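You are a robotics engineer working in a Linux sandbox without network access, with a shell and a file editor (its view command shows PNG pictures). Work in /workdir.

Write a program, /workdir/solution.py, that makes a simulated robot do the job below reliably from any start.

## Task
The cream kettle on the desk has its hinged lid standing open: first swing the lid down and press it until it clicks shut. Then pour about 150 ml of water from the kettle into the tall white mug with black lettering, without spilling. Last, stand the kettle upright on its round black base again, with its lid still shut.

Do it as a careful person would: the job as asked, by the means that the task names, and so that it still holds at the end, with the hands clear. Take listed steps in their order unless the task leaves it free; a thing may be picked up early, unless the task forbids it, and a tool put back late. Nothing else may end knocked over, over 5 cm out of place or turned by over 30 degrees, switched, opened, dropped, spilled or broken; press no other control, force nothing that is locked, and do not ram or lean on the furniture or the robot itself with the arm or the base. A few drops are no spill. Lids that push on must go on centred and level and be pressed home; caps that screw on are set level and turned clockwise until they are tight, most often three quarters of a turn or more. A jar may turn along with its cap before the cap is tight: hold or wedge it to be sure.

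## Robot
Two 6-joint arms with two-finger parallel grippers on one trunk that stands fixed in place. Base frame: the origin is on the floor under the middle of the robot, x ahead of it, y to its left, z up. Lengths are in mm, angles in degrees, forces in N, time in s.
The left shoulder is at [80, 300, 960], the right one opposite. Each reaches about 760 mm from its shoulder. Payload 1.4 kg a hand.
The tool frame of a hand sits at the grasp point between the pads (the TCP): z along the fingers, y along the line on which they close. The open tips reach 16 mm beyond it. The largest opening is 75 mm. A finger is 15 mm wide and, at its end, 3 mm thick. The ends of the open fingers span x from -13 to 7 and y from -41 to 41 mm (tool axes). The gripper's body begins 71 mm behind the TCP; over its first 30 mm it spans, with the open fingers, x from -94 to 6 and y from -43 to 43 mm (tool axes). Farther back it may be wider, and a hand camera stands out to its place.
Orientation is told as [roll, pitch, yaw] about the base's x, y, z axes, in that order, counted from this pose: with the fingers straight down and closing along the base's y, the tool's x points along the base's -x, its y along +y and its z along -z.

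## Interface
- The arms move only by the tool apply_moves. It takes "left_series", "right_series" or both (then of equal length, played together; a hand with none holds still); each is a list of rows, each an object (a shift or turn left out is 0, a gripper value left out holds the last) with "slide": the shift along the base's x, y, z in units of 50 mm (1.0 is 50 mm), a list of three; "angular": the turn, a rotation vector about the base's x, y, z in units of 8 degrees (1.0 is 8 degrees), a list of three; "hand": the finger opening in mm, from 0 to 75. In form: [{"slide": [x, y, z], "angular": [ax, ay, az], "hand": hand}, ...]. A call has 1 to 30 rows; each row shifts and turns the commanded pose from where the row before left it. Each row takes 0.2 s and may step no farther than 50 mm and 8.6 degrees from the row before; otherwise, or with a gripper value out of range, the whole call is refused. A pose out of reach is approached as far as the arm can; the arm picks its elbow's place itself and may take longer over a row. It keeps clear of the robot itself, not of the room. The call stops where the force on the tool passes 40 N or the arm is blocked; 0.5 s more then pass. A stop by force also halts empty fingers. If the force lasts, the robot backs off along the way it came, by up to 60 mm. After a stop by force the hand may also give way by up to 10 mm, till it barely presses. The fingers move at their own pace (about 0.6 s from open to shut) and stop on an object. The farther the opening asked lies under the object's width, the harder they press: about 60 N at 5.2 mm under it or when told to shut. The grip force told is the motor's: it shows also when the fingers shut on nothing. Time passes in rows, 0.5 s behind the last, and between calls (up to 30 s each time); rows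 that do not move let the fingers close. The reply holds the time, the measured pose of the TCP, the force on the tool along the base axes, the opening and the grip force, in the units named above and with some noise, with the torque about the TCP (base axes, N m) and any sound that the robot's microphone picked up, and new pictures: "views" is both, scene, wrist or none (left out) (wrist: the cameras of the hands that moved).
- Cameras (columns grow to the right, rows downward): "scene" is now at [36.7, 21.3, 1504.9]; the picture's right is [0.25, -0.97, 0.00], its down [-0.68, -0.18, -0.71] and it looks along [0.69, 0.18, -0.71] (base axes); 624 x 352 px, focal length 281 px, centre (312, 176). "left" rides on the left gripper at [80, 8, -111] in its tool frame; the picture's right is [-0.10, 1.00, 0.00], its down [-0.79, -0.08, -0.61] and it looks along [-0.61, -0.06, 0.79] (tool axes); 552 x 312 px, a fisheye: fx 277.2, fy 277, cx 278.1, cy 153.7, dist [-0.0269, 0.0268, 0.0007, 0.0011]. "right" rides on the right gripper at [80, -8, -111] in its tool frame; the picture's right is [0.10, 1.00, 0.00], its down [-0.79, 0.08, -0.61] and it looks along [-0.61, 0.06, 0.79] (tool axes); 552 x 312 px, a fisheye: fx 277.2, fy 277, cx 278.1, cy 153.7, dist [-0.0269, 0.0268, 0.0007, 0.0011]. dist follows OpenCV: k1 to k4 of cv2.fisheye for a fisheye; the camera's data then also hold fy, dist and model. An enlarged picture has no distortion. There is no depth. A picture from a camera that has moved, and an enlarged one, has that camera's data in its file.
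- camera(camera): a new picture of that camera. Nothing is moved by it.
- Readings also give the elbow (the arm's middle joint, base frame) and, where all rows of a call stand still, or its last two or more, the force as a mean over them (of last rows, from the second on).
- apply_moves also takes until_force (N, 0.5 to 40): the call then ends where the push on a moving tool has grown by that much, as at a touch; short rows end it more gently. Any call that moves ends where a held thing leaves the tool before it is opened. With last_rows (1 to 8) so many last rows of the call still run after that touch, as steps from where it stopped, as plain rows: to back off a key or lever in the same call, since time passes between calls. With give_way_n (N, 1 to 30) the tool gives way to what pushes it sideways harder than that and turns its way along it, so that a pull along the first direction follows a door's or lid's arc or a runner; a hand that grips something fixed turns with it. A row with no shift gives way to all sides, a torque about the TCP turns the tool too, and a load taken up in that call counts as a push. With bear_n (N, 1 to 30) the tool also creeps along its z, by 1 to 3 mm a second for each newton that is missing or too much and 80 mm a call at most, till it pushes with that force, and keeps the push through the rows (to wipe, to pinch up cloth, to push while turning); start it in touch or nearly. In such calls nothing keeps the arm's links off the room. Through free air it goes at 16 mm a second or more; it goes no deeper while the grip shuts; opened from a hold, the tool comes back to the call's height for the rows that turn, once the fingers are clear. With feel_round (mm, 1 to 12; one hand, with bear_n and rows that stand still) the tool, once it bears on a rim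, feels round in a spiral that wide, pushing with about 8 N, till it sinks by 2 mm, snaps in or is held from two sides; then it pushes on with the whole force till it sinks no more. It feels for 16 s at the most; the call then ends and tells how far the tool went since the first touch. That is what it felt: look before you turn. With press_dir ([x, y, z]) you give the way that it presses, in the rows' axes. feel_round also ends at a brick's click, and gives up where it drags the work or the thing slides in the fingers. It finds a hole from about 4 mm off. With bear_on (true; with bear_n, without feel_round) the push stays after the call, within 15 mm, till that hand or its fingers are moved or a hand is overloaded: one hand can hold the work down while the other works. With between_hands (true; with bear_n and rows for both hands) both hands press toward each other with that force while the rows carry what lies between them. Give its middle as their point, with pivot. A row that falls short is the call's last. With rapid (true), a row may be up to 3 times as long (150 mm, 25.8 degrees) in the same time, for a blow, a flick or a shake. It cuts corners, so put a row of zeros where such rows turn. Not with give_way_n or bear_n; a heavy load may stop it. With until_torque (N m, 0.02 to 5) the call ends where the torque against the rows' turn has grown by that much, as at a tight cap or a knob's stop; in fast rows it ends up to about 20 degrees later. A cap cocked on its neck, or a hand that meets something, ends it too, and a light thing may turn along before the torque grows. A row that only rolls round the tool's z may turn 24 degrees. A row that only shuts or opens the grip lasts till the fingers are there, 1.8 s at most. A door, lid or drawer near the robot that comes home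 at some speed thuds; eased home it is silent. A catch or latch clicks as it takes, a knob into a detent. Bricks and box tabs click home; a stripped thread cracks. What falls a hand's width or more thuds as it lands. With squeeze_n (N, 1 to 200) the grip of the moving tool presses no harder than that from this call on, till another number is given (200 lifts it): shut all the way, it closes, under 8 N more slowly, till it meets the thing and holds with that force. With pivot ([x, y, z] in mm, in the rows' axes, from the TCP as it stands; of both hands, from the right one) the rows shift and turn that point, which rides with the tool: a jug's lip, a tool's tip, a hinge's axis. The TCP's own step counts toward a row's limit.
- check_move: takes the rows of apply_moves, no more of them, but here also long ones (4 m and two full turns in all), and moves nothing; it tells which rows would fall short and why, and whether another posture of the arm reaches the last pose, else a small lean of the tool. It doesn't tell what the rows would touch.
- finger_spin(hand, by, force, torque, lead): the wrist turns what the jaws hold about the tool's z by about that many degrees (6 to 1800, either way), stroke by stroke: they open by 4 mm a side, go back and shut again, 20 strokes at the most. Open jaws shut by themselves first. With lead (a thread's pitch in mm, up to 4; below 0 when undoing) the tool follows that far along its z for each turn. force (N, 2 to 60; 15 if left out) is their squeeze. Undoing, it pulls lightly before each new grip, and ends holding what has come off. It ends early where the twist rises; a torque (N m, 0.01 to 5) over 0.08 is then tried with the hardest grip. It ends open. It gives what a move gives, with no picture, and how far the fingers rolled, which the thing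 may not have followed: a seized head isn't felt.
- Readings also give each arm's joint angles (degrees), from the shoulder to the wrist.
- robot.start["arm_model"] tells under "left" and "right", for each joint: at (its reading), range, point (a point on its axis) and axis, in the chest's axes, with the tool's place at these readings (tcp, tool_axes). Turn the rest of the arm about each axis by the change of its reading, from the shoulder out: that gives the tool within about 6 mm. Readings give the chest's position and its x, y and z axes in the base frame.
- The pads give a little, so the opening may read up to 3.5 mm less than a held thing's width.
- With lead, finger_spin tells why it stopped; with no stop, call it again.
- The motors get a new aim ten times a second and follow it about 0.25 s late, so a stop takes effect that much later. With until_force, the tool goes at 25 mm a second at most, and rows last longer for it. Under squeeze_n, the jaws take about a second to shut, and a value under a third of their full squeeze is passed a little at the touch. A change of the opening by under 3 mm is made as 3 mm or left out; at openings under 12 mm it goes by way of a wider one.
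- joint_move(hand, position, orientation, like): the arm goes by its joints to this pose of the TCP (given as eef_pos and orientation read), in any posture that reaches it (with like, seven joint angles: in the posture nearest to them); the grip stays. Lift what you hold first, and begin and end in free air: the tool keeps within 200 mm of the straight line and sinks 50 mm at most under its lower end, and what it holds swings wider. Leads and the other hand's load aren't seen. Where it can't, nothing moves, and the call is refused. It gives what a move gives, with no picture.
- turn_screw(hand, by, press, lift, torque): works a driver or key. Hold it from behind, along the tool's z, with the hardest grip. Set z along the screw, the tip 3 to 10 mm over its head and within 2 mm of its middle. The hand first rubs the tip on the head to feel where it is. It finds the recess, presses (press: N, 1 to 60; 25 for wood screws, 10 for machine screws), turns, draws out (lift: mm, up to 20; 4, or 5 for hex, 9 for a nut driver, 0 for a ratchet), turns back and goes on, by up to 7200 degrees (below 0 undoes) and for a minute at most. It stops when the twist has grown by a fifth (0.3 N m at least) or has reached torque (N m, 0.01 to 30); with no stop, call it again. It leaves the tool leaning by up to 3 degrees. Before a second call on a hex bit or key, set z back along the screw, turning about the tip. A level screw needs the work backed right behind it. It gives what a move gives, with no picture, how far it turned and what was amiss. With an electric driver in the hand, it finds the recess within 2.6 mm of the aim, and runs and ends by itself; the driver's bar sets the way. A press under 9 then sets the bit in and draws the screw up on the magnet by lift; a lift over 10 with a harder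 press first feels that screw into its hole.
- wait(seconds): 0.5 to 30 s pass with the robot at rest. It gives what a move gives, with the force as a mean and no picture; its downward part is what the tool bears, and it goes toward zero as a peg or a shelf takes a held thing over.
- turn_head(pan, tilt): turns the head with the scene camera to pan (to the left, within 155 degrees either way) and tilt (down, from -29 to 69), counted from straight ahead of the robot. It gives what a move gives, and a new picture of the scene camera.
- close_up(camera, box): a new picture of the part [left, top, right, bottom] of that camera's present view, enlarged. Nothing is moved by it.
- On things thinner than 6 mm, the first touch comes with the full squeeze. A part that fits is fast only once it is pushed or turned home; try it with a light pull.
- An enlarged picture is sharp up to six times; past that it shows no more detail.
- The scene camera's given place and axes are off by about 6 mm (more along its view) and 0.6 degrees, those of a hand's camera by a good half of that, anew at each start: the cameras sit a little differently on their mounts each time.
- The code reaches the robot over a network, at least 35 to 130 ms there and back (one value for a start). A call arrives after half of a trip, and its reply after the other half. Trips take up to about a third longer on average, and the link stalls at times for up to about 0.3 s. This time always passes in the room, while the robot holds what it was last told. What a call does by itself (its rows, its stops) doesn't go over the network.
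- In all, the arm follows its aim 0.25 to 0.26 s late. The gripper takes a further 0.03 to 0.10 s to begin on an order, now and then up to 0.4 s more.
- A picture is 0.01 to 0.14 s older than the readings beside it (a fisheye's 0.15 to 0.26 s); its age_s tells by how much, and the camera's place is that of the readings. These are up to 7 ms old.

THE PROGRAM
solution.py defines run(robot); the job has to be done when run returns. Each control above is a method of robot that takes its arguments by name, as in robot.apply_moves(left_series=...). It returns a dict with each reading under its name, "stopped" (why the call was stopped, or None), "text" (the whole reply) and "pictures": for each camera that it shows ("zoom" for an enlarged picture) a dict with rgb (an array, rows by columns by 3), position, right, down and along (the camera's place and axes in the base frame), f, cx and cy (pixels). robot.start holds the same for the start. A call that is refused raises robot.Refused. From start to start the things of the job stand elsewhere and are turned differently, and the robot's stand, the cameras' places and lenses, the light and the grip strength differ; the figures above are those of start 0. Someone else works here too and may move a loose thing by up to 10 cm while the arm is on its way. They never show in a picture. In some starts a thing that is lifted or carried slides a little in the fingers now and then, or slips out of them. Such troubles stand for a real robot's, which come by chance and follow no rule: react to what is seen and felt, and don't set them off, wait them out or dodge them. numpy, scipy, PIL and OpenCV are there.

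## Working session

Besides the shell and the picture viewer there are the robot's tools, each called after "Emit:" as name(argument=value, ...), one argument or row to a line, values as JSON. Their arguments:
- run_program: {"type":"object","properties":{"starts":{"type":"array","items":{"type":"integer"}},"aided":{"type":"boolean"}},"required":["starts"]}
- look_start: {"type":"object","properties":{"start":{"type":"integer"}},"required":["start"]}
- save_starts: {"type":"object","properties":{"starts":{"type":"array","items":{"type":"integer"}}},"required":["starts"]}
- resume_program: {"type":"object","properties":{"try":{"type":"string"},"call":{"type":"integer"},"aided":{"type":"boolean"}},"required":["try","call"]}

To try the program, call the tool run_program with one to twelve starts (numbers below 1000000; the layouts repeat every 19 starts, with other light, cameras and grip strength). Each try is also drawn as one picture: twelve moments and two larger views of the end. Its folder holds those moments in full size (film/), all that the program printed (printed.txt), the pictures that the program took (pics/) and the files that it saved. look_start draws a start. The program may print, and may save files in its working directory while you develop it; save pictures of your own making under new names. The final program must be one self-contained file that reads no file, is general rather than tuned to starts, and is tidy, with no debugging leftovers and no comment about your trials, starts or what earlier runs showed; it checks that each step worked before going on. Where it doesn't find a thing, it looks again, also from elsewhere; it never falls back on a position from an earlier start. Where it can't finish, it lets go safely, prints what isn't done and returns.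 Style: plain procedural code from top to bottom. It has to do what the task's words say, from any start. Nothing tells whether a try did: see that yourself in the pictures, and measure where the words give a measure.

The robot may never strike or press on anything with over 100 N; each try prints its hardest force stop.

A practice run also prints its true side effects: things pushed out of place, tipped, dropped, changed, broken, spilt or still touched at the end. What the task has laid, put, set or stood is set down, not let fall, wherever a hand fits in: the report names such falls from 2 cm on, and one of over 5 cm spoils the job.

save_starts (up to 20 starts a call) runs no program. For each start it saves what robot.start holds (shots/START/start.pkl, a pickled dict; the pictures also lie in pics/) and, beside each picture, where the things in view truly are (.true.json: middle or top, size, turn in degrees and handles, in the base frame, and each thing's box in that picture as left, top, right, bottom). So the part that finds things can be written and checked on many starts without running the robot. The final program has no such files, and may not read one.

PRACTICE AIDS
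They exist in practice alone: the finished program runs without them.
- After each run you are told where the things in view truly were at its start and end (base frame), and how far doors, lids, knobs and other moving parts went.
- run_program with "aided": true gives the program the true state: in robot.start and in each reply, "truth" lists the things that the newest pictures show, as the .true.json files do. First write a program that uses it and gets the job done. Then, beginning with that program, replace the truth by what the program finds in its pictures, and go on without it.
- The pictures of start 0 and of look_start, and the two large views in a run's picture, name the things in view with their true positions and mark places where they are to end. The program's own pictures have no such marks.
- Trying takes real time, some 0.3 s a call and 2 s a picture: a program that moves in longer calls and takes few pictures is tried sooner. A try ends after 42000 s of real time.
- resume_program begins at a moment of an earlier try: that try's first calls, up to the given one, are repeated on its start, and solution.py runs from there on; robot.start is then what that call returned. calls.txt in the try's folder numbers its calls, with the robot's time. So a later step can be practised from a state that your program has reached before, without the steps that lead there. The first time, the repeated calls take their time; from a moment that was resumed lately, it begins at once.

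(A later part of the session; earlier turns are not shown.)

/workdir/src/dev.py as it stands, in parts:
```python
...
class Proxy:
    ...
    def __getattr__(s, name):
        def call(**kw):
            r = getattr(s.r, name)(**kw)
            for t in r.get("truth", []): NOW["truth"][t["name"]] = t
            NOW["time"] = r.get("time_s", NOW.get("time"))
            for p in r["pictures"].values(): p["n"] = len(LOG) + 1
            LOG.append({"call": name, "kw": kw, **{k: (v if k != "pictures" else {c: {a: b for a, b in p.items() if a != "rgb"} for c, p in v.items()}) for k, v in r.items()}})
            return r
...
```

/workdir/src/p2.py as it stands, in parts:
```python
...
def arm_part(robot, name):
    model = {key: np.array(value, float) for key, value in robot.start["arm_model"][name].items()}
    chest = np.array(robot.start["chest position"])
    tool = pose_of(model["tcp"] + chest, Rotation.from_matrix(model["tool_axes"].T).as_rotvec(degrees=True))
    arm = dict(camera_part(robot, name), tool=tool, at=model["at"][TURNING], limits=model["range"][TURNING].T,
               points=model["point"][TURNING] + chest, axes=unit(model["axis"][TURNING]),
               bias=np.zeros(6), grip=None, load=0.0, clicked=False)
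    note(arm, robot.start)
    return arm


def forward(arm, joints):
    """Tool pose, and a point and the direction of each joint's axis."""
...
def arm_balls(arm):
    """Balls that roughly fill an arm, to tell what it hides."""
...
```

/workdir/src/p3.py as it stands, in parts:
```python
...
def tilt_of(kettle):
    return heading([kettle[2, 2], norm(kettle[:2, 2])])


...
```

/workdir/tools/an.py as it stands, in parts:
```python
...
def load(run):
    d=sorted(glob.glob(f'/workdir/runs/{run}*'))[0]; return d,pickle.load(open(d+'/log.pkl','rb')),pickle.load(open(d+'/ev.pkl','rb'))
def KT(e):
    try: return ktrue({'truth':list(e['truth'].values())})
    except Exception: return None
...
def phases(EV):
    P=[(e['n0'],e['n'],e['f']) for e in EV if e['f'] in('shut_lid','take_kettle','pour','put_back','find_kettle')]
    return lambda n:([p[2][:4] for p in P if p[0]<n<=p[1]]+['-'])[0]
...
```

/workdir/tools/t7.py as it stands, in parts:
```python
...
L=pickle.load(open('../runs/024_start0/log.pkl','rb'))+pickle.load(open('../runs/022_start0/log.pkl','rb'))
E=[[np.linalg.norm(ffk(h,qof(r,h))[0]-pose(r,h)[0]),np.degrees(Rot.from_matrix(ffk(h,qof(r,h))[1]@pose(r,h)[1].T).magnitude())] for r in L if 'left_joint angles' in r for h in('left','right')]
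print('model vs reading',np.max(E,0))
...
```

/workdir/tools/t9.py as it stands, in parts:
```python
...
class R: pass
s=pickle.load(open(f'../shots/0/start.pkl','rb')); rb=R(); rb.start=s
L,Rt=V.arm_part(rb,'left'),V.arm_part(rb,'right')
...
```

Emit:
run_program(
  starts=[1,5,12,18],
  aided=true,
)

```text
start 1: the program ran to its end; ended at 172 s after 259 calls; force stops 3, the hardest at 50 N; side effects: kettle is still touched; picture: runs/028_start1/film.png
truly, at the start (base frame, mm): kettle lid middle [613.0, 47.0, 1022.0], turned to 81.7 degrees (shut 0.0, open 82.0); kettle middle [628.0, 63.0, 864.0], turned -135.0 degrees; tall mug middle [574.0, -197.0, 813.0], turned -119.0 degrees; word block middle [488.0, -354.0, 957.0], turned -135.0 degrees; kettle switch middle [543.0, 114.0, 788.0], turned to 0.0 degrees (shut 0.0, open 14.0); sequin jar middle [552.0, -403.0, 983.0], turned -135.0 degrees; sealed sequin tube middle [552.0, -403.0, 976.0], turned -135.0 degrees; sequin jar lid middle [552.0, -403.0, 1062.0], turned -135.0 degrees; sequin jar middle [580.0, -488.0, 983.0], turned -135.0 degrees; sealed sequin tube middle [580.0, -488.0, 976.0], turned -135.0 degrees; kettle base middle [651.0, 85.0, 761.0], turned -135.0 degrees; paper holder middle [513.0, -569.0, 1025.0], turned -135.0 degrees; sequin jar lid middle [580.0, -488.0, 1062.0], turned -135.0 degrees; banded paper bundle middle [542.0, -539.0, 1063.0], turned -135.0 degrees; banded paper bundle middle [522.0, -559.0, 1063.0], turned -135.0 degrees; desk top right drawer middle [601.0, 90.0, 636.0], slid to 0.0 (shut 0.0, open 330.0)
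truly, at the end (base frame, mm): kettle lid middle [606.0, 174.0, 979.0], turned to -0.0 degrees (shut 0.0, open 82.0); kettle middle [617.0, 178.0, 875.0], turned -136.0 degrees; tall mug middle [574.0, -197.0, 813.0], turned -119.0 degrees; kettle base top [649.0, 88.0, 767.0], turned -15.0 degrees; kettle base middle [649.0, 88.0, 761.0], turned -135.0 degrees; kettle switch middle [559.0, 250.0, 791.0], turned to -0.0 degrees (shut 0.0, open 14.0); sequin jar lid middle [552.0, -403.0, 1062.0], turned -135.0 degrees; word block middle [488.0, -354.0, 957.0], turned -135.0 degrees; sealed sequin tube middle [552.0, -403.0, 976.0], turned -135.0 degrees; sequin jar middle [552.0, -403.0, 983.0], turned -135.0 degrees; tape dispenser middle [764.0, -156.0, 786.0], turned -130.0 degrees; tape runner middle [858.0, -62.0, 766.0], turned -55.0 degrees; sequin jar lid middle [580.0, -488.0, 1062.0], turned -135.0 degrees; desk bottom right drawer middle [598.0, 93.0, 472.0], slid to 0.0 (shut 0.0, open 330.0); gel pen middle [936.0, -42.0, 826.0], turned -134.0 degrees; gel pen middle [956.0, -11.0, 826.0], turned -136.0 degrees
truly, parts that move: kettle lid turns from 0 (shut) to 82 (open) degrees: 81.7 at the start, -0 to 81.7 on the way, -0 at the end; kettle switch turns from 0 (shut) to 14 (open) degrees: 0 at the start, 0 to 0 on the way, -0 at the end; desk top right drawer slides from 0 (shut) to 330 (open) mm: 0 at the start, 0 to 0 on the way, 0 at the end; desk bottom right drawer slides from 0 (shut) to 330 (open) mm: 0 at the start, 0 to 0 on the way, 0 at the end
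Trouble: it found no way there; nothing moved.
The mug holds about 153 ml.
Trouble: the left arm was stopped: stopped (left hand): the force on the tool passed its limit at 40 N (the readings are from after the stop); the commanded pose is now the measured one.
Trouble: the right hand's camera did not find the kettle.
Trouble: the right hand's camera did not find the kettle.
Trouble: the left arm was stopped: stopped (left hand): the force on the tool passed its limit at 50 N (the readings are from after the stop); the commanded pose is now the measured one.
Trouble: the left arm was stopped: stopped (left hand): the force on the tool passed its limit at 44 N (the readings are from after the stop); the commanded pose is now the measured one.
Not done: standing the kettle on its base

start 5: the program ran to its end; ended at 126 s after 170 calls; force stops 0; side effects: none; picture: runs/028_start5/film.png
truly, at the start (base frame, mm): kettle lid middle [578.0, 82.0, 1022.0], turned to 81.7 degrees (shut 0.0, open 82.0); kettle middle [593.0, 98.0, 864.0], turned -135.0 degrees; tall mug middle [466.0, -39.0, 813.0], turned 111.0 degrees; word block middle [453.0, -318.0, 957.0], turned -135.0 degrees; kettle switch middle [508.0, 149.0, 788.0], turned to 0.0 degrees (shut 0.0, open 14.0); sequin jar middle [516.0, -368.0, 983.0], turned -135.0 degrees; sealed sequin tube middle [516.0, -368.0, 976.0], turned -135.0 degrees; sequin jar lid middle [516.0, -368.0, 1062.0], turned -135.0 degrees; kettle base middle [615.0, 120.0, 761.0], turned -135.0 degrees; sequin jar middle [544.0, -453.0, 983.0], turned -135.0 degrees; sealed sequin tube middle [544.0, -453.0, 976.0], turned -135.0 degrees; desk top right drawer middle [566.0, 125.0, 636.0], slid to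 0.0 (shut 0.0, open 330.0); sequin jar lid middle [544.0, -453.0, 1062.0], turned -135.0 degrees; paper holder middle [477.0, -534.0, 1025.0], turned -135.0 degrees; banded paper bundle middle [506.0, -503.0, 1063.0], turned -135.0 degrees; banded paper bundle middle [486.0, -523.0, 1063.0], turned -135.0 degrees
truly, at the end (base frame, mm): kettle lid middle [609.0, 114.0, 965.0], turned to -0.0 degrees (shut 0.0, open 82.0); kettle middle [588.0, 95.0, 864.0], turned -136.0 degrees; tall mug middle [466.0, -39.0, 813.0], turned 111.0 degrees; kettle base top [615.0, 120.0, 767.0], turned -15.0 degrees; kettle switch middle [504.0, 149.0, 788.0], turned to 0.0 degrees (shut 0.0, open 14.0); sequin jar lid middle [516.0, -368.0, 1062.0], turned -135.0 degrees; word block middle [453.0, -318.0, 957.0], turned -135.0 degrees; kettle base middle [615.0, 120.0, 761.0], turned -135.0 degrees; sealed sequin tube middle [516.0, -368.0, 976.0], turned -135.0 degrees; sequin jar middle [516.0, -368.0, 983.0], turned -135.0 degrees; sequin jar lid middle [544.0, -453.0, 1062.0], turned -135.0 degrees; sealed sequin tube middle [544.0, -453.0, 976.0], turned -135.0 degrees; banded paper bundle middle [506.0, -503.0, 1063.0], turned -135.0 degrees; tape dispenser middle [728.0, -120.0, 786.0], turned -130.0 degrees; banded paper bundle middle [486.0, -523.0, 1063.0], turned -135.0 degrees
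truly, parts that move: kettle lid turns from 0 (shut) to 82 (open) degrees: 81.7 at the start, -0 to 81.7 on the way, -0 at the end; kettle switch turns from 0 (shut) to 14 (open) degrees: 0 at the start, 0 to 0 on the way, 0 at the end; desk top right drawer slides from 0 (shut) to 330 (open) mm: 0 at the start, 0 to 0 on the way, 0 at the end
The mug holds about 142 ml.

start 12: the program ran to its end; ended at 122 s after 187 calls; force stops 0; side effects: none; picture: runs/028_start12/film.png
truly, at the start (base frame, mm): kettle lid middle [613.0, 118.0, 1022.0], turned to 81.7 degrees (shut 0.0, open 82.0); kettle middle [628.0, 133.0, 864.0], turned -135.0 degrees; tall mug middle [587.0, -132.0, 813.0], turned 129.0 degrees; word block middle [488.0, -283.0, 957.0], turned -135.0 degrees; kettle switch middle [543.0, 185.0, 788.0], turned to 0.0 degrees (shut 0.0, open 14.0); sequin jar middle [552.0, -332.0, 983.0], turned -135.0 degrees; sealed sequin tube middle [552.0, -332.0, 976.0], turned -135.0 degrees; kettle base middle [651.0, 156.0, 761.0], turned -135.0 degrees; sequin jar lid middle [552.0, -332.0, 1062.0], turned -135.0 degrees; sequin jar middle [580.0, -417.0, 983.0], turned -135.0 degrees; sealed sequin tube middle [580.0, -417.0, 976.0], turned -135.0 degrees; desk top right drawer middle [601.0, 160.0, 636.0], slid to 0.0 (shut 0.0, open 330.0); paper holder middle [513.0, -499.0, 1025.0], turned -135.0 degrees; banded paper bundle middle [542.0, -468.0, 1063.0], turned -135.0 degrees; banded paper bundle middle [522.0, -488.0, 1063.0], turned -135.0 degrees; sequin jar lid middle [580.0, -417.0, 1062.0], turned -135.0 degrees
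truly, at the end (base frame, mm): kettle lid middle [644.0, 152.0, 965.0], turned to -0.0 degrees (shut 0.0, open 82.0); kettle middle [625.0, 131.0, 864.0], turned -130.0 degrees; tall mug middle [587.0, -132.0, 813.0], turned 129.0 degrees; kettle base top [651.0, 156.0, 767.0], turned -15.0 degrees; kettle switch middle [536.0, 175.0, 788.0], turned to 0.0 degrees (shut 0.0, open 14.0); sequin jar lid middle [552.0, -332.0, 1062.0], turned -135.0 degrees; kettle base middle [651.0, 156.0, 761.0], turned -135.0 degrees; word block middle [489.0, -289.0, 957.0], turned -141.0 degrees; sealed sequin tube middle [552.0, -332.0, 976.0], turned -135.0 degrees; sequin jar middle [552.0, -332.0, 983.0], turned -135.0 degrees; sequin jar lid middle [580.0, -417.0, 1062.0], turned -135.0 degrees; sealed sequin tube middle [580.0, -417.0, 976.0], turned -135.0 degrees; sequin jar middle [580.0, -417.0, 983.0], turned -135.0 degrees; banded paper bundle middle [542.0, -468.0, 1063.0], turned -135.0 degrees; banded paper bundle middle [522.0, -488.0, 1063.0], turned -135.0 degrees; tape dispenser middle [764.0, -85.0, 786.0], turned -130.0 degrees
truly, parts that move: kettle lid turns from 0 (shut) to 82 (open) degrees: 81.7 at the start, -0 to 81.7 on the way, -0 at the end; kettle switch turns from 0 (shut) to 14 (open) degrees: 0 at the start, 0 to 0 on the way, 0 at the end; desk top right drawer slides from 0 (shut) to 330 (open) mm: 0 at the start, 0 to 0 on the way, 0 at the end
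The mug holds about 151 ml.
Trouble: it found no way there; nothing moved.

start 18: the program ran to its end; ended at 130 s after 191 calls; force stops 0; side effects: none; picture: runs/028_start18/film.png
truly, at the start (base frame, mm): kettle lid middle [578.0, 153.0, 1022.0], turned to 81.7 degrees (shut 0.0, open 82.0); kettle middle [593.0, 169.0, 864.0], turned -135.0 degrees; tall mug middle [501.0, -75.0, 813.0], turned 42.0 degrees; kettle switch middle [508.0, 220.0, 788.0], turned to 0.0 degrees (shut 0.0, open 14.0); word block middle [453.0, -247.0, 957.0], turned -135.0 degrees; sequin jar middle [516.0, -297.0, 983.0], turned -135.0 degrees; sealed sequin tube middle [516.0, -297.0, 976.0], turned -135.0 degrees; kettle base middle [615.0, 191.0, 761.0], turned -135.0 degrees; sequin jar lid middle [516.0, -297.0, 1062.0], turned -135.0 degrees; sequin jar middle [544.0, -382.0, 983.0], turned -135.0 degrees; sealed sequin tube middle [544.0, -382.0, 976.0], turned -135.0 degrees; paper holder middle [477.0, -463.0, 1025.0], turned -135.0 degrees; banded paper bundle middle [506.0, -433.0, 1063.0], turned -135.0 degrees; banded paper bundle middle [486.0, -453.0, 1063.0], turned -135.0 degrees; sequin jar lid middle [544.0, -382.0, 1062.0], turned -135.0 degrees; banded paper bundle middle [467.0, -472.0, 1063.0], turned -135.0 degrees
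truly, at the end (base frame, mm): kettle lid middle [608.0, 187.0, 965.0], turned to -0.0 degrees (shut 0.0, open 82.0); kettle middle [589.0, 168.0, 864.0], turned -134.0 degrees; tall mug middle [501.0, -75.0, 813.0], turned 41.0 degrees; kettle base top [615.0, 191.0, 767.0], turned -15.0 degrees; kettle switch middle [502.0, 217.0, 788.0], turned to 0.0 degrees (shut 0.0, open 14.0); sequin jar lid middle [516.0, -297.0, 1062.0], turned -135.0 degrees; word block middle [461.0, -248.0, 957.0], turned -129.0 degrees; kettle base middle [615.0, 191.0, 761.0], turned -135.0 degrees; sealed sequin tube middle [516.0, -297.0, 976.0], turned -135.0 degrees; sequin jar middle [516.0, -297.0, 983.0], turned -135.0 degrees; sequin jar lid middle [544.0, -382.0, 1062.0], turned -135.0 degrees; sealed sequin tube middle [544.0, -382.0, 976.0], turned -135.0 degrees; sequin jar middle [544.0, -382.0, 983.0], turned -135.0 degrees; banded paper bundle middle [508.0, -434.0, 1063.0], turned -136.0 degrees; tape dispenser middle [728.0, -49.0, 786.0], turned -130.0 degrees; banded paper bundle middle [489.0, -454.0, 1063.0], turned -136.0 degrees
truly, parts that move: kettle lid turns from 0 (shut) to 82 (open) degrees: 81.7 at the start, -0 to 81.7 on the way, -0 at the end; kettle switch turns from 0 (shut) to 14 (open) degrees: 0 at the start, 0 to 0 on the way, 0 at the end
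The mug holds about 157 ml.
```

```bash
cd /workdir/tools && python3 an.py 028_start1/ x 2>&1 | tail -1; python3 - <<'EOF'
from an import *
d=glob.glob('/workdir/runs/028_start1')[0]
print(open(d+'/calls.txt').read()[-200:])
EOF
sed -i "s#d=glob.glob(f'/workdir/runs/{run}\*')\[0\]#d=sorted(glob.glob(f'/workdir/runs/{run}*'))[0]#" an.py
python3 an.py 028_start1 fw | cut -c1-175
```

```text
FileNotFoundError: [Errno 2] No such file or directory: '/workdir/runs/028_start1/film/log.pkl'
9 165.8 s wait
250 165.9 s camera
251 166.1 s camera
252 166.2 s close_up
253 167.2 s joint_move
254 168.0 s joint_move
255 170.1 s wait
256 170.2 s camera
257 170.3 s close_up
258 171.5 s joint_move

4 find 3.8 kettle 0 f=254 sc=0.65 cpu=0.90 vs guess [193.3 340.4   6.1] [  -0.5    0.9 -135.1] vs truth [-6.8  5.8  5.8] [ 0.3  0.8 -0.3]
4 find 3.8 kettle 82.0 f=254 sc=0.70 cpu=0.89 vs guess [197.  342.5  -0.7] [  -0.1    0.  -132.9] vs truth [-3.1  7.9 -1. ] [-0.2  0.3  1.9]
5 find 3.8 kettle 0 f=1030 sc=0.58 cpu=0.11 vs guess [-3.7 -3.8  4.6] [ 0.7  0.6 20.3] vs truth [-7.   4.1  4.3] [ 0.4  0.9 -0.3]
5 find 3.8 kettle 82.0 f=1030 sc=0.70 cpu=0.11 vs guess [-2.6 -3.3  2.8] [ 0.3  0.5 20.7] vs truth [-5.9  4.6  2.5] [-0.   0.8  0.1]
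7 - 7.1 mug None f=254 sc=0.58 cpu=0.13 vs guess [129.   76.7   7.1] [0.1 0.2 0. ] vs truth [-4.4  6.6  7.1] [0.1 0.2 0. ]
8 - 7.1 mug None f=1944 sc=0.61 cpu=0.05 vs guess [-7.3 -0.5 11.9] [-0.1  0.1  0.1] vs truth [-11.7   6.1  11.9] [-0.1  0.1  0.1]
15 shut 14.5 kettle 82.0 f=277 sc=0.64 cpu=0.07 vs guess [ 5.7 -6.3  6.2] [ 1.7 -0.9 -1.5] vs truth [-0.4 -1.7  5.9] [ 1.5 -0.7 -1.4]
39 take 36.0 kettle 0 f=277 sc=0.60 cpu=0.07 vs guess [1.  2.7 1.3] [-0.7 -1.8  0.5] vs truth [-0.2  1.4  1. ] [-0.9 -1.6  0.6]
43 take 39.4 kettle 0 f=277 sc=0.61 cpu=0.05 vs guess [-3.4 -0.3  1.8] [-0.5  0.3  0.7] vs truth [-5.1 -0.1  1.5] [-0.7  0.5  0.8]
60 - 55.4 mug None f=277 sc=0.64 cpu=0.07 vs guess [ 19.8 -11.   16.2] [-0.6 -0.1  0. ] vs truth [ 8.1 -4.9 16.2] [-0.6 -0.1  0.1]
61 - 55.4 mug None f=583 sc=0.63 cpu=0.04 vs guess [ 0.2 -0.5 -0.2] [ 0.1 -0.6  0.1] vs truth [ 8.3 -5.4 16.1] [-0.5 -0.7  0.2]
67 - 60.7 kettle 0 f=277 sc=0.54 cpu=0.05 vs guess [  3.8   0.6 -14.6] [ 4.   0.6 -2.2] vs truth [ 1.8  1.7 -8.8] [0.1 0.4 0.2]
68 - 60.7 mug None f=277 sc=0.65 cpu=0.07 vs guess [-0.1  0.7 -0. ] [-0.2  0.4 -0. ] vs truth [ 3.4 -1.  -0. ] [-0.1  0.4 15. ]
69 - 60.7 mug None f=583 sc=0.62 cpu=0.05 vs guess [ 0.1 -0.6  0.1] [ 0.2 -0.4 -0. ] vs truth [ 3.6 -1.6  0. ] [-0.  -0.  14.9]
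72 - 63.2 kettle 0 f=277 sc=0.59 cpu=0.05 vs guess [ 3.3 -0.3  4.5] [ 0.6 -0.8 -3. ] vs truth [ 5.3  4.4 -4.8] [ 0.8 -0.2 -2.2]
75 - 65.4 kettle 0 f=277 sc=0.59 cpu=0.06 vs guess [ 1.  -1.8  0.5] [-0.9 -0.4 -0.4] vs truth [ 4.4  3.9 -4.7] [ 0.1 -0.6 -2.5]
77 - 66.3 water 0 tilt 57.7 lip-mug [-15.7  -4.  166.9]
79 - 67.3 kettle 0 f=277 sc=0.61 cpu=0.06 vs guess [-0.4 -0.  -2.4] [0.3 0.1 0. ] vs truth [ 3.9  4.4 -6.8] [ 0.5 -0.4 -2.5]
80 - 67.3 water 0 tilt 59.3 lip-mug [-15.5  -7.6 171.3]
82 - 68.3 kettle 0 f=277 sc=0.54 cpu=0.05 vs guess [-0.2 -3.   3. ] [-0.4 -0.4  0.1] vs truth [ 3.3  2.1 -5.7] [ 0.  -0.6 -2.4]
83 - 68.3 water 0 tilt 61.4 lip-mug [-11.9  -4.5 164.1]
85 - 69.4 kettle 0 f=277 sc=0.55 cpu=0.06 vs guess [1.2 0.  0.1] [-0.5 -0.3  0. ] vs truth [ 4.7  2.8 -4. ] [ 0.3 -0.9 -2.3]
86 - 69.4 water 0 tilt 63.6 lip-mug [-12.7  -3.7 161.6]
88 - 70.5 kettle 0 f=277 sc=0.56 cpu=0.05 vs guess [ 0.1 -0.2 -0.1] [-0.5 -0.4  0.1] vs truth [ 4.5  3.6 -4.1] [ 0.6 -0.8 -1.9]
89 - 70.5 water 0 tilt 65.9 lip-mug [-14.7  -5.1 157.2]
91 - 71.5 kettle 0 f=277 sc=0.56 cpu=0.05 vs guess [-0.1 -0.2 -0.2] [-0.3 -0.4  0.1] vs truth [ 4.1  2.9 -4.7] [ 0.5 -0.6 -2.1]
92 - 71.5 water 0 tilt 67.5 lip-mug [-12.8  -4.8 162. ]
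94 - 72.6 kettle 0 f=277 sc=0.57 cpu=0.05 vs guess [ 0.2 -0.6  0.1] [ 0.1 -0.4  0.2] vs truth [ 4.4  3.1 -4.4] [ 1.  -0.7 -1.9]
95 - 72.6 water 0 tilt 69.6 lip-mug [-13.1  -6.5 159.4]
97 - 73.6 kettle 0 f=277 sc=0.57 cpu=0.05 vs guess [ 0.5 -1.1 -0.3] [ 0.2 -0.5  0.4] vs truth [ 4.5  2.5 -4.1] [ 1.1 -0.6 -1.8]
98 - 73.6 water 0 tilt 71.3 lip-mug [-13.5  -5.1 160.3]
100 - 74.7 kettle 0 f=277 sc=0.57 cpu=0.05 vs guess [ 0.3 -1.2 -0.8] [ 0.4 -0.5  0.2] vs truth [ 4.4  3.1 -4.1] [ 1.6 -0.7 -1.9]
101 - 74.7 water 0 tilt 73.2 lip-mug [-13.7  -4.4 160.7]
103 - 75.8 kettle 0 f=277 sc=0.55 cpu=0.05 vs guess [ 0.3 -1.  -1.3] [ 0.1 -0.7  0.1] vs truth [ 4.2  3.1 -4.6] [ 1.3 -0.8 -1.9]
104 - 75.8 water 0 tilt 75.3 lip-mug [-13.   -6.8 160.7]
115 pour 86.3 mug None f=277 sc=0.63 cpu=0.07 vs guess [ 0.  -0.8  0.4] [-0.3  0.6 -0. ] vs truth [ 3.5 -2.6  0.4] [-0.2  0.7 15. ]
116 pour 86.3 mug None f=601 sc=0.63 cpu=0.06 vs guess [ 0.2 -0.2 -0.4] [ 0.3 -0.6 -0.1] vs truth [ 3.8 -2.7  0. ] [-0.   0.  14.9]
122 pour 91.7 kettle 0 f=277 sc=0.58 cpu=0.05 vs guess [-4.9  5.6 -8.8] [ 0.4  0.7 -1.7] vs truth [ 3.9  3.3 -6.2] [-0.6 -0.3 -2.5]
123 pour 91.7 mug None f=277 sc=0.64 cpu=0.07 vs guess [-0.1  0.3  0.4] [-0.3  0.4 -0. ] vs truth [ 3.7 -2.2  0.4] [-0.3  0.4 20. ]
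124 pour 91.7 mug None f=602 sc=0.62 cpu=0.06 vs guess [ 0.2 -0.2 -0.2] [ 0.3 -0.4  0.1] vs truth [ 3.8 -2.4  0.2] [-0. -0. 20.]
127 pour 94.2 kettle 0 f=277 sc=0.54 cpu=0.05 vs guess [ 0.5 -0.6  0.9] [ 1.  -0.2 -0.7] vs truth [ 4.8  5.3 -5.2] [ 1.2 -0.5 -2.7]
130 pour 96.3 kettle 0 f=277 sc=0.55 cpu=0.05 vs guess [ 1.  -3.1  1.4] [3.2 1.1 2.9] vs truth [ 4.1  3.7 -5.8] [4.6 1.3 0. ]
132 pour 97.3 water 0 tilt 57.4 lip-mug [-14.9 -15.1 166. ]
134 pour 98.2 kettle 0 f=277 sc=0.53 cpu=0.04 vs guess [-1.4  0.1 -2.2] [ 1.   0.2 -0.1] vs truth [ 2.4  4.7 -9. ] [5.7 1.7 0.3]
135 pour 98.2 water 0 tilt 58.9 lip-mug [-10.8 -13.  168.1]
137 pour 99.3 kettle 0 f=277 sc=0.55 cpu=0.05 vs guess [ 2.1 -1.8  3.9] [-2.6 -1.4 -2. ] vs truth [ 3.9  3.8 -6.8] [ 2.5  0.3 -1.3]
138 pour 99.3 water 0 tilt 61.0 lip-mug [ -7.7 -18.2 176.2]
140 pour 100.4 kettle 0 f=277 sc=0.48 cpu=0.04 vs guess [-0.5  3.   0.9] [-0.2 -0.5 -0.4] vs truth [ 5.4  3.  -3.5] [5.2 1.  0.2]
141 pour 100.4 water 0 tilt 63.6 lip-mug [-13.   -9.3 154.2]
143 pour 101.5 kettle 0 f=277 sc=0.50 cpu=0.05 vs guess [-1.1  0.9 -2. ] [ 0.4 -0.1 -0.3] vs truth [ 4.   3.7 -6.1] [5.7 1.7 0.3]
144 pour 101.5 water 0 tilt 65.2 lip-mug [-11.7 -10.9 160.7]
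146 pour 102.5 kettle 0 f=277 sc=0.56 cpu=0.05 vs guess [ 0.  -0.3 -0. ] [ 1.3 -0.1 -0.1] vs truth [ 3.6  3.1 -6.4] [6.6 1.9 0.6]
147 pour 102.5 water 0 tilt 66.8 lip-mug [ -9.8 -15.4 170.4]
149 pour 103.6 kettle 0 f=277 sc=0.53 cpu=0.05 vs guess [ 0.4 -1.2  1.1] [ 1.2 -0.3 -0.4] vs truth [ 4.4  2.9 -4.8] [6.7 1.5 0.3]
150 pour 103.6 water 0 tilt 69.2 lip-mug [ -9.7 -15.3 163.4]
152 pour 104.7 kettle 0 f=277 sc=0.55 cpu=0.04 vs guess [ 0.3 -0.7 -1.9] [ 1.3 -0.2 -0.6] vs truth [ 4.3  2.6 -5. ] [6.6 1.8 0. ]
153 pour 104.7 water 0 tilt 71.1 lip-mug [-10.  -15.  160.8]
155 pour 105.7 kettle 0 f=277 sc=0.56 cpu=0.04 vs guess [-0.2 -0.3 -0.5] [ 1.1 -0.5 -1. ] vs truth [ 4.2  2.1 -4.6] [ 6.6  1.6 -0.6]
156 pour 105.7 water 0 tilt 72.9 lip-mug [ -9.3 -14.3 162. ]
158 pour 106.8 kettle 0 f=277 sc=0.58 cpu=0.05 vs guess [-1.6  3.5 -1.9] [ 2.  -0.8 -3.6] vs truth [ 4.2  2.6 -5. ] [ 6.7  1.1 -0.5]
159 pour 106.8 water 0 tilt 74.4 lip-mug [-10.4 -16.5 162.7]
161 pour 107.9 kettle 0 f=277 sc=0.57 cpu=0.05 vs guess [-2.4  3.4 -2.2] [ 1.8 -0.9 -4. ] vs truth [ 4.1  2.4 -5.8] [ 7.   1.2 -0.6]
162 pour 107.9 water 0 tilt 76.2 lip-mug [ -9.4 -15.5 164.8]
164 pour 108.9 kettle 0 f=277 sc=0.58 cpu=0.05 vs guess [-2.5  4.6  0.1] [ 1.2 -1.4 -4.2] vs truth [ 4.6  1.8 -3.2] [ 6.3  0.7 -1. ]
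165 pour 108.9 water 0 tilt 78.6 lip-mug [-11.4 -13.9 161.6]
167 pour 110.0 kettle 0 f=277 sc=0.55 cpu=0.05 vs guess [-2.4  1.6  4.1] [ 0.9 -0.8 -4.4] vs truth [ 5.  -1.7  3.7] [ 6.6  1.4 -1.1]
168 pour 110.0 water 0 tilt 80.5 lip-mug [-10.8 -15.7 161.3]
170 pour 111.1 kettle 0 f=277 sc=0.48 cpu=0.04 vs guess [-2.9  1.7  6.2] [ 0.4  0.  -4.1] vs truth [ 4.8 -5.6 11.2] [ 6.2  2.3 -0.8]
171 pour 111.1 water 0 tilt 82.3 lip-mug [ -9.9 -11.2 157.6]
173 pour 112.1 kettle 0 f=277 sc=0.53 cpu=0.04 vs guess [-1.3  4.4  3.9] [ 0.3  0.1 -3.6] vs truth [ 4.7 -7.5 13.5] [ 6.4  2.8 -0.4]
174 pour 112.1 water 45 tilt 84.4 lip-mug [ -9.3  -8.3 151.6]
176 pour 113.2 kettle 0 f=277 sc=0.51 cpu=0.04 vs guess [-0.5  3.3  4.3] [ 0.3  0.1 -3.8] vs truth [ 6.5 -8.9 19.1] [ 6.3  2.5 -0.4]
177 pour 113.2 water 69 tilt 84.5 lip-mug [-11.2  -6.8 144.4]
179 pour 114.2 kettle 0 f=277 sc=0.50 cpu=0.04 vs guess [-1.   3.3  5. ] [ 0.2  0.2 -3.8] vs truth [  7.4 -11.9  23.7] [ 6.2  2.9 -0.4]
180 pour 114.2 water 90 tilt 84.2 lip-mug [-11.7  -3.4 138.2]
182 pour 115.2 kettle 0 f=277 sc=0.53 cpu=0.04 vs guess [ -3.9  18.8 -27.3] [ 0.4 -1.2 -5. ] vs truth [ 5.   1.9 -3.4] [ 6.6  1.1 -1.6]
183 pour 115.2 water 85 tilt 84.2 lip-mug [-10.7  -3.5 136.2]
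185 pour 116.4 kettle 0 f=277 sc=0.52 cpu=0.05 vs guess [-3.2  6.3  0.9] [ 0.4  0.  -4.2] vs truth [ 4.5 -8.7 -0. ] [4.5 2.2 2.8]
186 pour 116.4 water 0 tilt 84.5 lip-mug [ -5.6  -7.  169. ]
188 pour 117.5 kettle 0 f=277 sc=0.56 cpu=0.03 vs guess [-5.8 12.  -2.4] [ 0.5 -0.4 -7.2] vs truth [ 2.3  0.1 -2.4] [5.4 1.7 0.1]
189 pour 117.5 water 120 tilt 86.5 lip-mug [-10.1 -11.  161.6]
192 pour 122.2 water 134 tilt 75.5 lip-mug [ -8.1  -5.1 140.5]
194 pour 123.2 kettle 0 f=277 sc=0.56 cpu=0.04 vs guess [-1.1  5.2  8.6] [ 1.1 -1.5 -8.7] vs truth [ 4.8 -5.8  6.6] [ 5.2  0.9 -1.6]
195 pour 123.2 water 136 tilt 84.4 lip-mug [-10.3 -12.3 185.7]
197 pour 124.3 kettle 0 f=277 sc=0.54 cpu=0.05 vs guess [-7.6  9.2  7.6] [-0.   1.1 -5.8] vs truth [ 3.2 -8.7 17.3] [4.5 3.4 1.4]
198 pour 124.3 water 157 tilt 85.9 lip-mug [-14.7  -5.7 149.6]
201 pour 129.0 water 153 tilt 74.2 lip-mug [ -7.    3.4 125.3]
211 - 138.8 base None f=277 sc=0.70 cpu=0.06 vs guess [16.9  7.5  3.5] [ 0.4  0.1 -0. ] vs truth [11.7  5.6  3.5] [ 0.4 -0.1 45.3]
212 - 138.8 base None f=1115 sc=0.62 cpu=0.04 vs guess [-3.1 -2.2  3.9] [ 0.3 -0.5 -0.1] vs truth [8.6 3.3 7.4] [ 0.6 -0.6 45.2]
218 - 143.8 kettle 0 f=277 sc=0.34 cpu=0.06 vs guess [-13.  -31.2  36.9] [-4.5  8.9  9.5] vs truth [  8.1 -65.1  68.1] [-4.7  2.   4.8]
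219 - 143.8 base None f=277 sc=0.62 cpu=0.06 vs guess [ 2.8  2.3 -4.1] [-0.  1. -0.] vs truth [ 9.1  0.9 -4.1] [ 0.4  0.9 45.3]
220 - 143.8 base None f=1116 sc=0.51 cpu=0.06 vs guess [-1.9 -1.   2.7] [ 0.9 -1.5 -0. ] vs truth [ 7.2 -0.  -1.4] [ 0.6 -0.8 45.3]
223 - 146.4 kettle 0 f=277 sc=0.24 cpu=0.06 vs guess [ 3.3 -4.2  6.4] [-8.5 -0.8  2.8] vs truth [ 16.3 -67.2  71.2] [-14.8   1.4   5.1]
224 - 146.4 kettle 0 f=277 sc=0.31 cpu=0.06 vs guess [ -7.1 -15.7  54.8] [-4.9 11.6  5.2] vs truth [  5.9 -78.7 119.6] [-11.   13.6   8.3]
229 - 151.6 base None f=277 sc=0.56 cpu=0.05 vs guess [ 1.9  0.1 -7.3] [ 0.7  0.8 -0. ] vs truth [ 8.2 -3.3 -7.3] [ 1.   0.4 45.3]
230 - 151.6 base None f=1111 sc=0.45 cpu=0.05 vs guess [-2.4 -3.7  4.7] [-1.8 -1.3  0. ] vs truth [ 5.9 -7.  -2.6] [-1.3 -0.1 45.3]
233 - 153.9 kettle 0 f=277 sc=0.26 cpu=0.05 vs guess [-30.1 -14.1   6.5] [-1.4 -3.5  5.2] vs truth [-11.8 -88.9 117.9] [-14.6  10.6   9.2]
234 - 153.9 kettle 0 f=277 sc=0.27 cpu=0.05 vs guess [ 7.7 28.2 70.2] [ 5.3 -0.2 -1.9] vs truth [ 25.9 -46.6 181.5] [-6.8 14.4  3.3]
237 - 157.1 base None f=277 sc=0.58 cpu=0.05 vs guess [ 1.6  7.2 -6.8] [0.3 0.  0. ] vs truth [ 3.6  7.2 -6.8] [ 0.3 -0.1 45.3]
238 - 157.1 base None f=1118 sc=0.44 cpu=0.05 vs guess [ 1.4 -0.3 -5.4] [-3.3 -2.9 -0.1] vs truth [  5.    6.9 -12.2] [-4.  -1.5 45.2]
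242 - 160.2 kettle 0 f=277 sc=0.25 cpu=0.06 vs guess [  9.9 -20.8  -6.2] [ 8.4  0.1 -0.5] vs truth [ 30.9 -97.2 103.5] [-3.5 15.2  4. ]
243 - 160.2 kettle 0 f=277 sc=0.21 cpu=0.05 vs guess [ 37.6 -11.3 -12.4] [-3.8  4.4 -1.9] vs truth [ 58.6 -87.8  97.2] [-15.3  20.    1.4]
246 - 163.5 base None f=277 sc=0.65 cpu=0.06 vs guess [-2.6 -0.2  6.3] [2.9 2.8 0. ] vs truth [-14.5  25.7   6.3] [ 3.8  1.5 45.3]
247 - 163.5 base None f=1057 sc=0.54 cpu=0.04 vs guess [-2.4 -2.2  4.5] [ 0.6  0.2 -0. ] vs truth [-16.9  23.5  10.7] [ 4.4  1.5 45.3]
250 - 165.8 kettle 0 f=277 sc=0.32 cpu=0.05 vs guess [  6.  -18.8 -15. ] [-6.3 12.   3.4] vs truth [  22.7 -103.4  100. ] [-17.6  25.4   6.9]
251 - 165.8 base None f=277 sc=0.65 cpu=0.05 vs guess [ 2.4  1.1 -2.6] [0.7 1.3 0. ] vs truth [ 4.3  2.8 -2.6] [ 1.1  0.9 45.3]
252 - 165.8 base None f=1055 sc=0.53 cpu=0.04 vs guess [-2.7 -2.   3.9] [-0.7 -0.7  0. ] vs truth [1.7 0.8 1.3] [ 0.2  0.5 45.3]
256 - 170.1 base None f=277 sc=0.64 cpu=0.05 vs guess [ 7.7 -1.4 -5.8] [ 0.4  0.4 -0. ] vs truth [ 9.7  0.3 -5.8] [ 0.6  0.2 45.3]
257 - 170.1 base None f=1100 sc=0.53 cpu=0.04 vs guess [-2.7 -2.7  4.3] [-0.5 -0.6  0. ] vs truth [ 7.  -2.4 -1.5] [-0.1 -0.2 45.3]
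```

View /workdir/runs/028_start1/film.png

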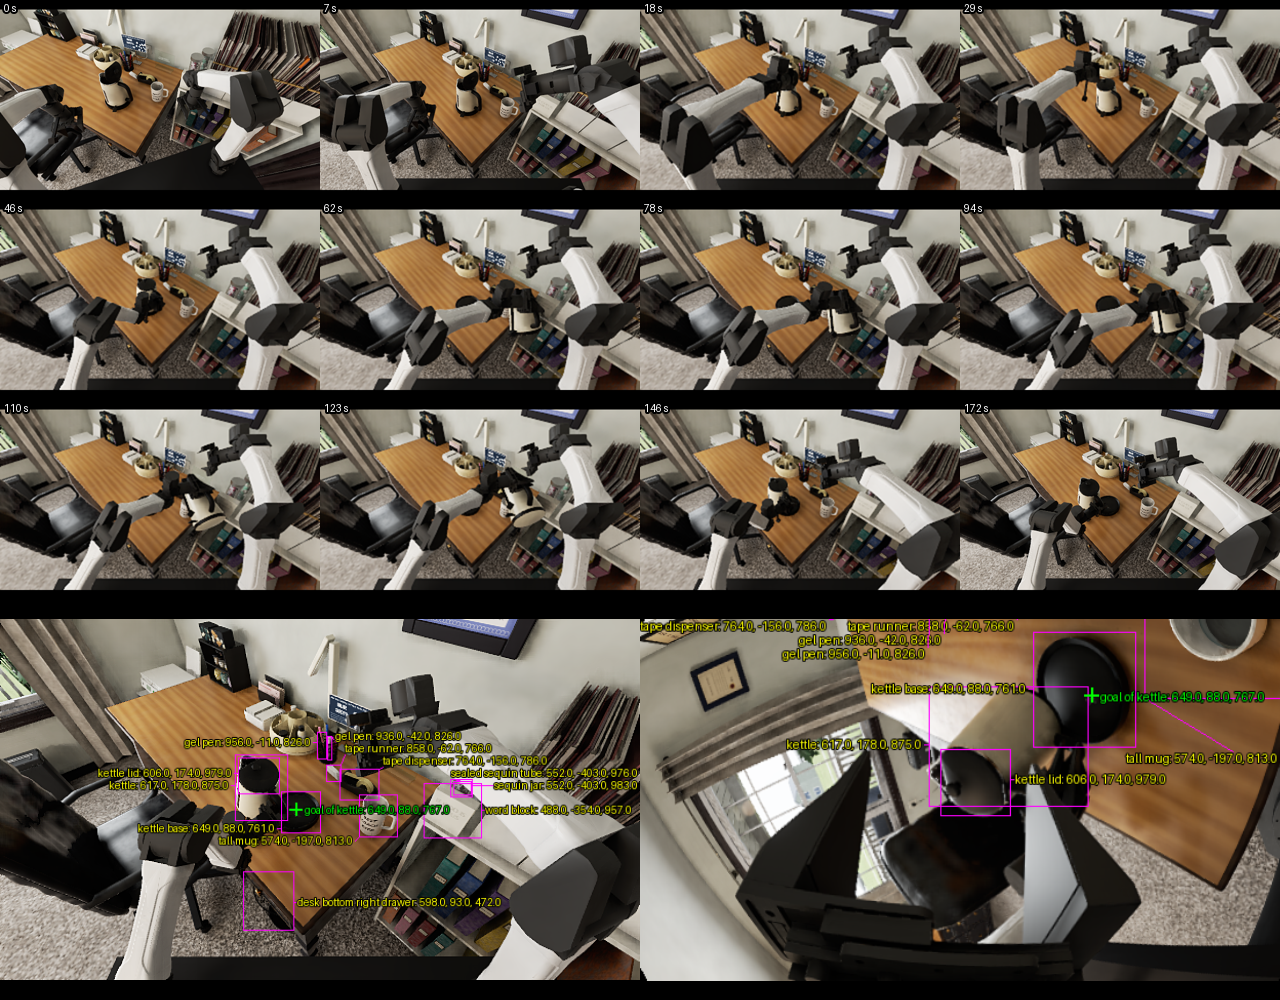

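```bash
cd /workdir/tools && python3 - <<'EOF'
import pickle
p='/workdir/src/dev.py'; s=open(p).read()
s=s.replace("            r = getattr(s.r, name)(**kw)\n","""            try: r = getattr(s.r, name)(**kw)
            except s.Refused as e: EV.append(dict(f="refused", n0=len(LOG), n=len(LOG), kw=kw, text=str(e), truth={}, t=0)); raise
""")
open(p,'w').write(s)
from an import *
d,LOG,EV=load('028_start1')
for i in range(95,108):
    r=LOG[i]
    if r['call']=='joint_move': print(i+1,np.array(r['kw']['like']),np.array(r['left_joint angles']),r['time_s'])
print(pickle.load(open('../shots/0/start.pkl','rb'))['arm_model']['left']['range'])
print(LOG[104]['text'][:900])
d,LOG,EV=load('028_start12')
for i in range(len(LOG)-70,len(LOG)):
    r=LOG[i]
    if r['call']=='joint_move' and (r['kw']['like'][3]<32): print(i+1,r['kw']['hand'],np.array(r['kw']['like']),np.array(r['left_joint angles']),r['time_s'])
print(open(d+'/calls.txt').read().count('\n'),len(LOG)); print([l for l in open(d+'/calls.txt') if 'efus' in l])
print([(e['f'],e['n0'],e['n']) for e in EV if e['f'] in('shut_lid','take_kettle','pour','put_back','find_kettle','watch')])
EOF
python3 an.py 028_start1 i 165 225
```

```text
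96 [ 43.9  44.    0.   60.4 -32.4  52.2  74.3] [ 44.2  48.3   0.   64.5 -21.7  52.9  71.1] 73.6
99 [ 43.4  44.7   0.   59.  -32.8  51.7  76.9] [ 43.7  48.4   0.   63.9 -21.7  52.8  73.2] 74.7
102 [ 42.7  45.8   0.   56.9 -31.4  50.6  79.7] [ 43.   49.7   0.   61.5 -21.4  51.5  75.8] 75.8
105 [ 47.3  39.8   0.   72.  -39.3  56.6  60.8] [ 47.2  46.9   0.   75.4 -27.4  57.4  59. ] 77.1
106 [ 50.4  33.9   0.   75.6 -35.9  60.8  51.6] [ 50.3  39.7   0.   78.4 -24.   61.4  51.3] 78.0
107 [ 54.3  29.6   0.   77.6 -32.4  66.2  41.2] [ 54.1  36.1   0.   80.4 -19.4  66.4  42.2] 78.8
108 [ 51.3  21.5   0.   91.3 -38.8  66.8  40.7] [ 51.4  27.5   0.   94.2 -24.   67.2  41.9] 79.8
[[-148.0, 173.0], [-88.0, 118.0], [0.0, 0.0], [2.0, 175.0], [-88.0, 88.0], [2.0, 178.0], [-118.0, 118.0]]
time_s: 77.1
left_eef_pos: [408.1, -254.0, 1020.8]
left_orientation: [-85.3, -28.3, 7.8]
left_wrist_force: [8.8, -10.4, -13.9]
left_wrist_torque: [-0.32, 0.09, 0.03]
left_opening: 20.3
left_grasp_force: 55.9
left_joint angles: [47.2, 46.9, 0.0, 75.4, -27.4, 57.4, 59.0]
left_elbow: [204.9, 144.0, 1140.1]
right_eef_pos: [601.4, -207.3, 1154.9]
right_orientation: [-56.5, -9.5, 136.6]
right_wrist_force: [-2.1, 0.1, -2.3]
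right_wrist_torque: [0.01, -0.01, -0.03]
right_opening: 75.1
right_grasp_force: 0.0
right_joint angles: [1.5, 29.8, 0.0, 46.3, 60.0, 49.1, -112.9]
right_elbow: [211.0, -296.0, 1188.9]
chest position: [0.0, -0.2, 960.0]
chest axes: [[1.0, 0.0, -0.0002], [0.0, 1.0, 0.0001], [0.0002, -0.0001, 1.0]]
head pan, tilt: [0.1, 48.0]
186 186
[]
[('find_kettle', 2, 5), ('shut_lid', 9, 30), ('take_kettle', 30, 49), ('watch', 53, 57), ('pour', 49, 144), ('watch', 144, 148), ('watch', 148, 152), ('put_back', 148, 183), ('find_kettle', 183, 186)]
```

View /workdir/v/o.png

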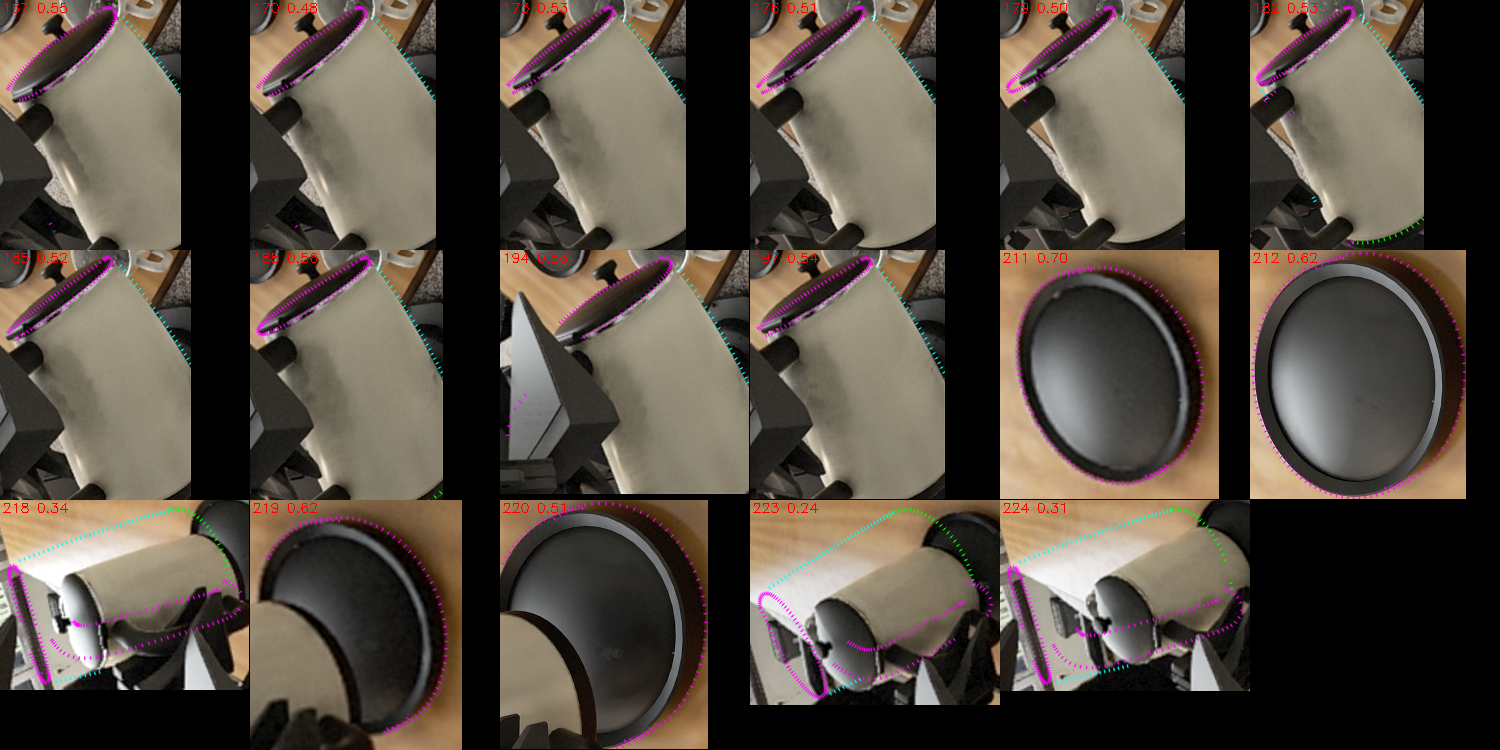

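```bash
cd /workdir/tools && cat > t11.py <<'EOF'
from an import *
class R: pass
gap=lambda A,B:(norm(A[:,None,:3]-B[:,:3],axis=2)-A[:,3:]-B[:,3]).min()
def armat(arm,q):
    a=dict(arm,joints=np.array(q)[V.TURNING]); a['read']=V.forward(a,a['joints'])[0]; return a
for run in sys.argv[1:]:
    d,LOG,EV=load(run); st=int(d.split('start')[-1]); rb=R(); rb.start=pickle.load(open(f'../shots/{st%19}/start.pkl','rb')); L,Rt=V.arm_part(rb,'left'),V.arm_part(rb,'right')
    last={}; G=[]
    for i,r in enumerate(LOG):
        for t in r.get('truth',[]):
            if t['name'] in('word block','banded paper bundle','tall mug','kettle base'):
                k=(t['name'],round(t['centre'][0]/15) if 'paper' in t['name'] else 0); c=np.r_[t['centre'],t['yaw']]
                if k in last and abs(c-last[k][1]).max()>1.5: print(run,t['name'],'moved between',last[k][0],i+1,c-last[k][1])
                last[k]=(i+1,c)
        if r['call']=='joint_move' and r['kw']['hand']=='left':
            l=armat(L,r['kw']['like']); l['opening']=20; G.append((round(gap(V.arm_balls(l),V.arm_balls(armat(Rt,r['right_joint angles'])))),i+1))
    print(run,'commanded gaps',sorted(G)[:8],'right start',np.array(rb.start['right_eef_pos']),np.array(rb.start['right_joint angles']))
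    W=[e for e in EV if e['f']=='water']; print('  water',[(round(V.tilt_of(KT(e))),round(e['out'])) for e in W if e['out']>0], 'load',[round(e['load'],1) for e in EV if e['f']=='move' and e['grip'] is not None][:9],'press',min(e['lift'] for e in EV if e['f']=='move'))
EOF
python3 t11.py 028_start1 028_start5 028_start12 028_start18; python3 - <<'EOF'
import pickle
for i in range(19):
    s=pickle.load(open(f'/workdir/shots/{i}/start.pkl','rb')); print(i,[round(x) for x in s['right_eef_pos']],[round(x) for x in s['left_eef_pos']],end=' | ')
EOF
```

```text
0 [296, -246, 884] [399, 299, 885] | 1 [307, -299, 885] [398, 298, 886] | 2 [309, -300, 885] [398, 297, 886] | 3 [299, -244, 884] [397, 298, 884] | 4 [307, -302, 884] [398, 301, 886] | 5 [300, -246, 884] [396, 300, 887] | 6 [301, -246, 885] [398, 303, 886] | 7 [300, -244, 885] [398, 297, 886] | 8 [300, -244, 885] [398, 299, 886] | 9 [307, -298, 885] [399, 300, 886] | 10 [296, -247, 884] [398, 299, 885] | 11 [307, -301, 884] [398, 300, 885] | 12 [297, -247, 885] [398, 298, 887] | 13 [295, -245, 884] [398, 299, 885] | 14 [300, -244, 884] [399, 300, 885] | 15 [300, -246, 884] [395, 301, 887] | 16 [484, -198, 874] [398, 304, 885] | 17 [300, -244, 884] [397, 299, 885] | 18 [299, -244, 884] [398, 300, 885] | Traceback (most recent call last):
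  File "/workdir/tools/t11.py", line 12, in <module>
    k=(t['name'],round(t['centre'][0]/15) if 'paper' in t['name'] else 0); c=np.r_[t['centre'],t['yaw']]
                                                                                   ~^^^^^^^^^^
KeyError: 'centre'
```

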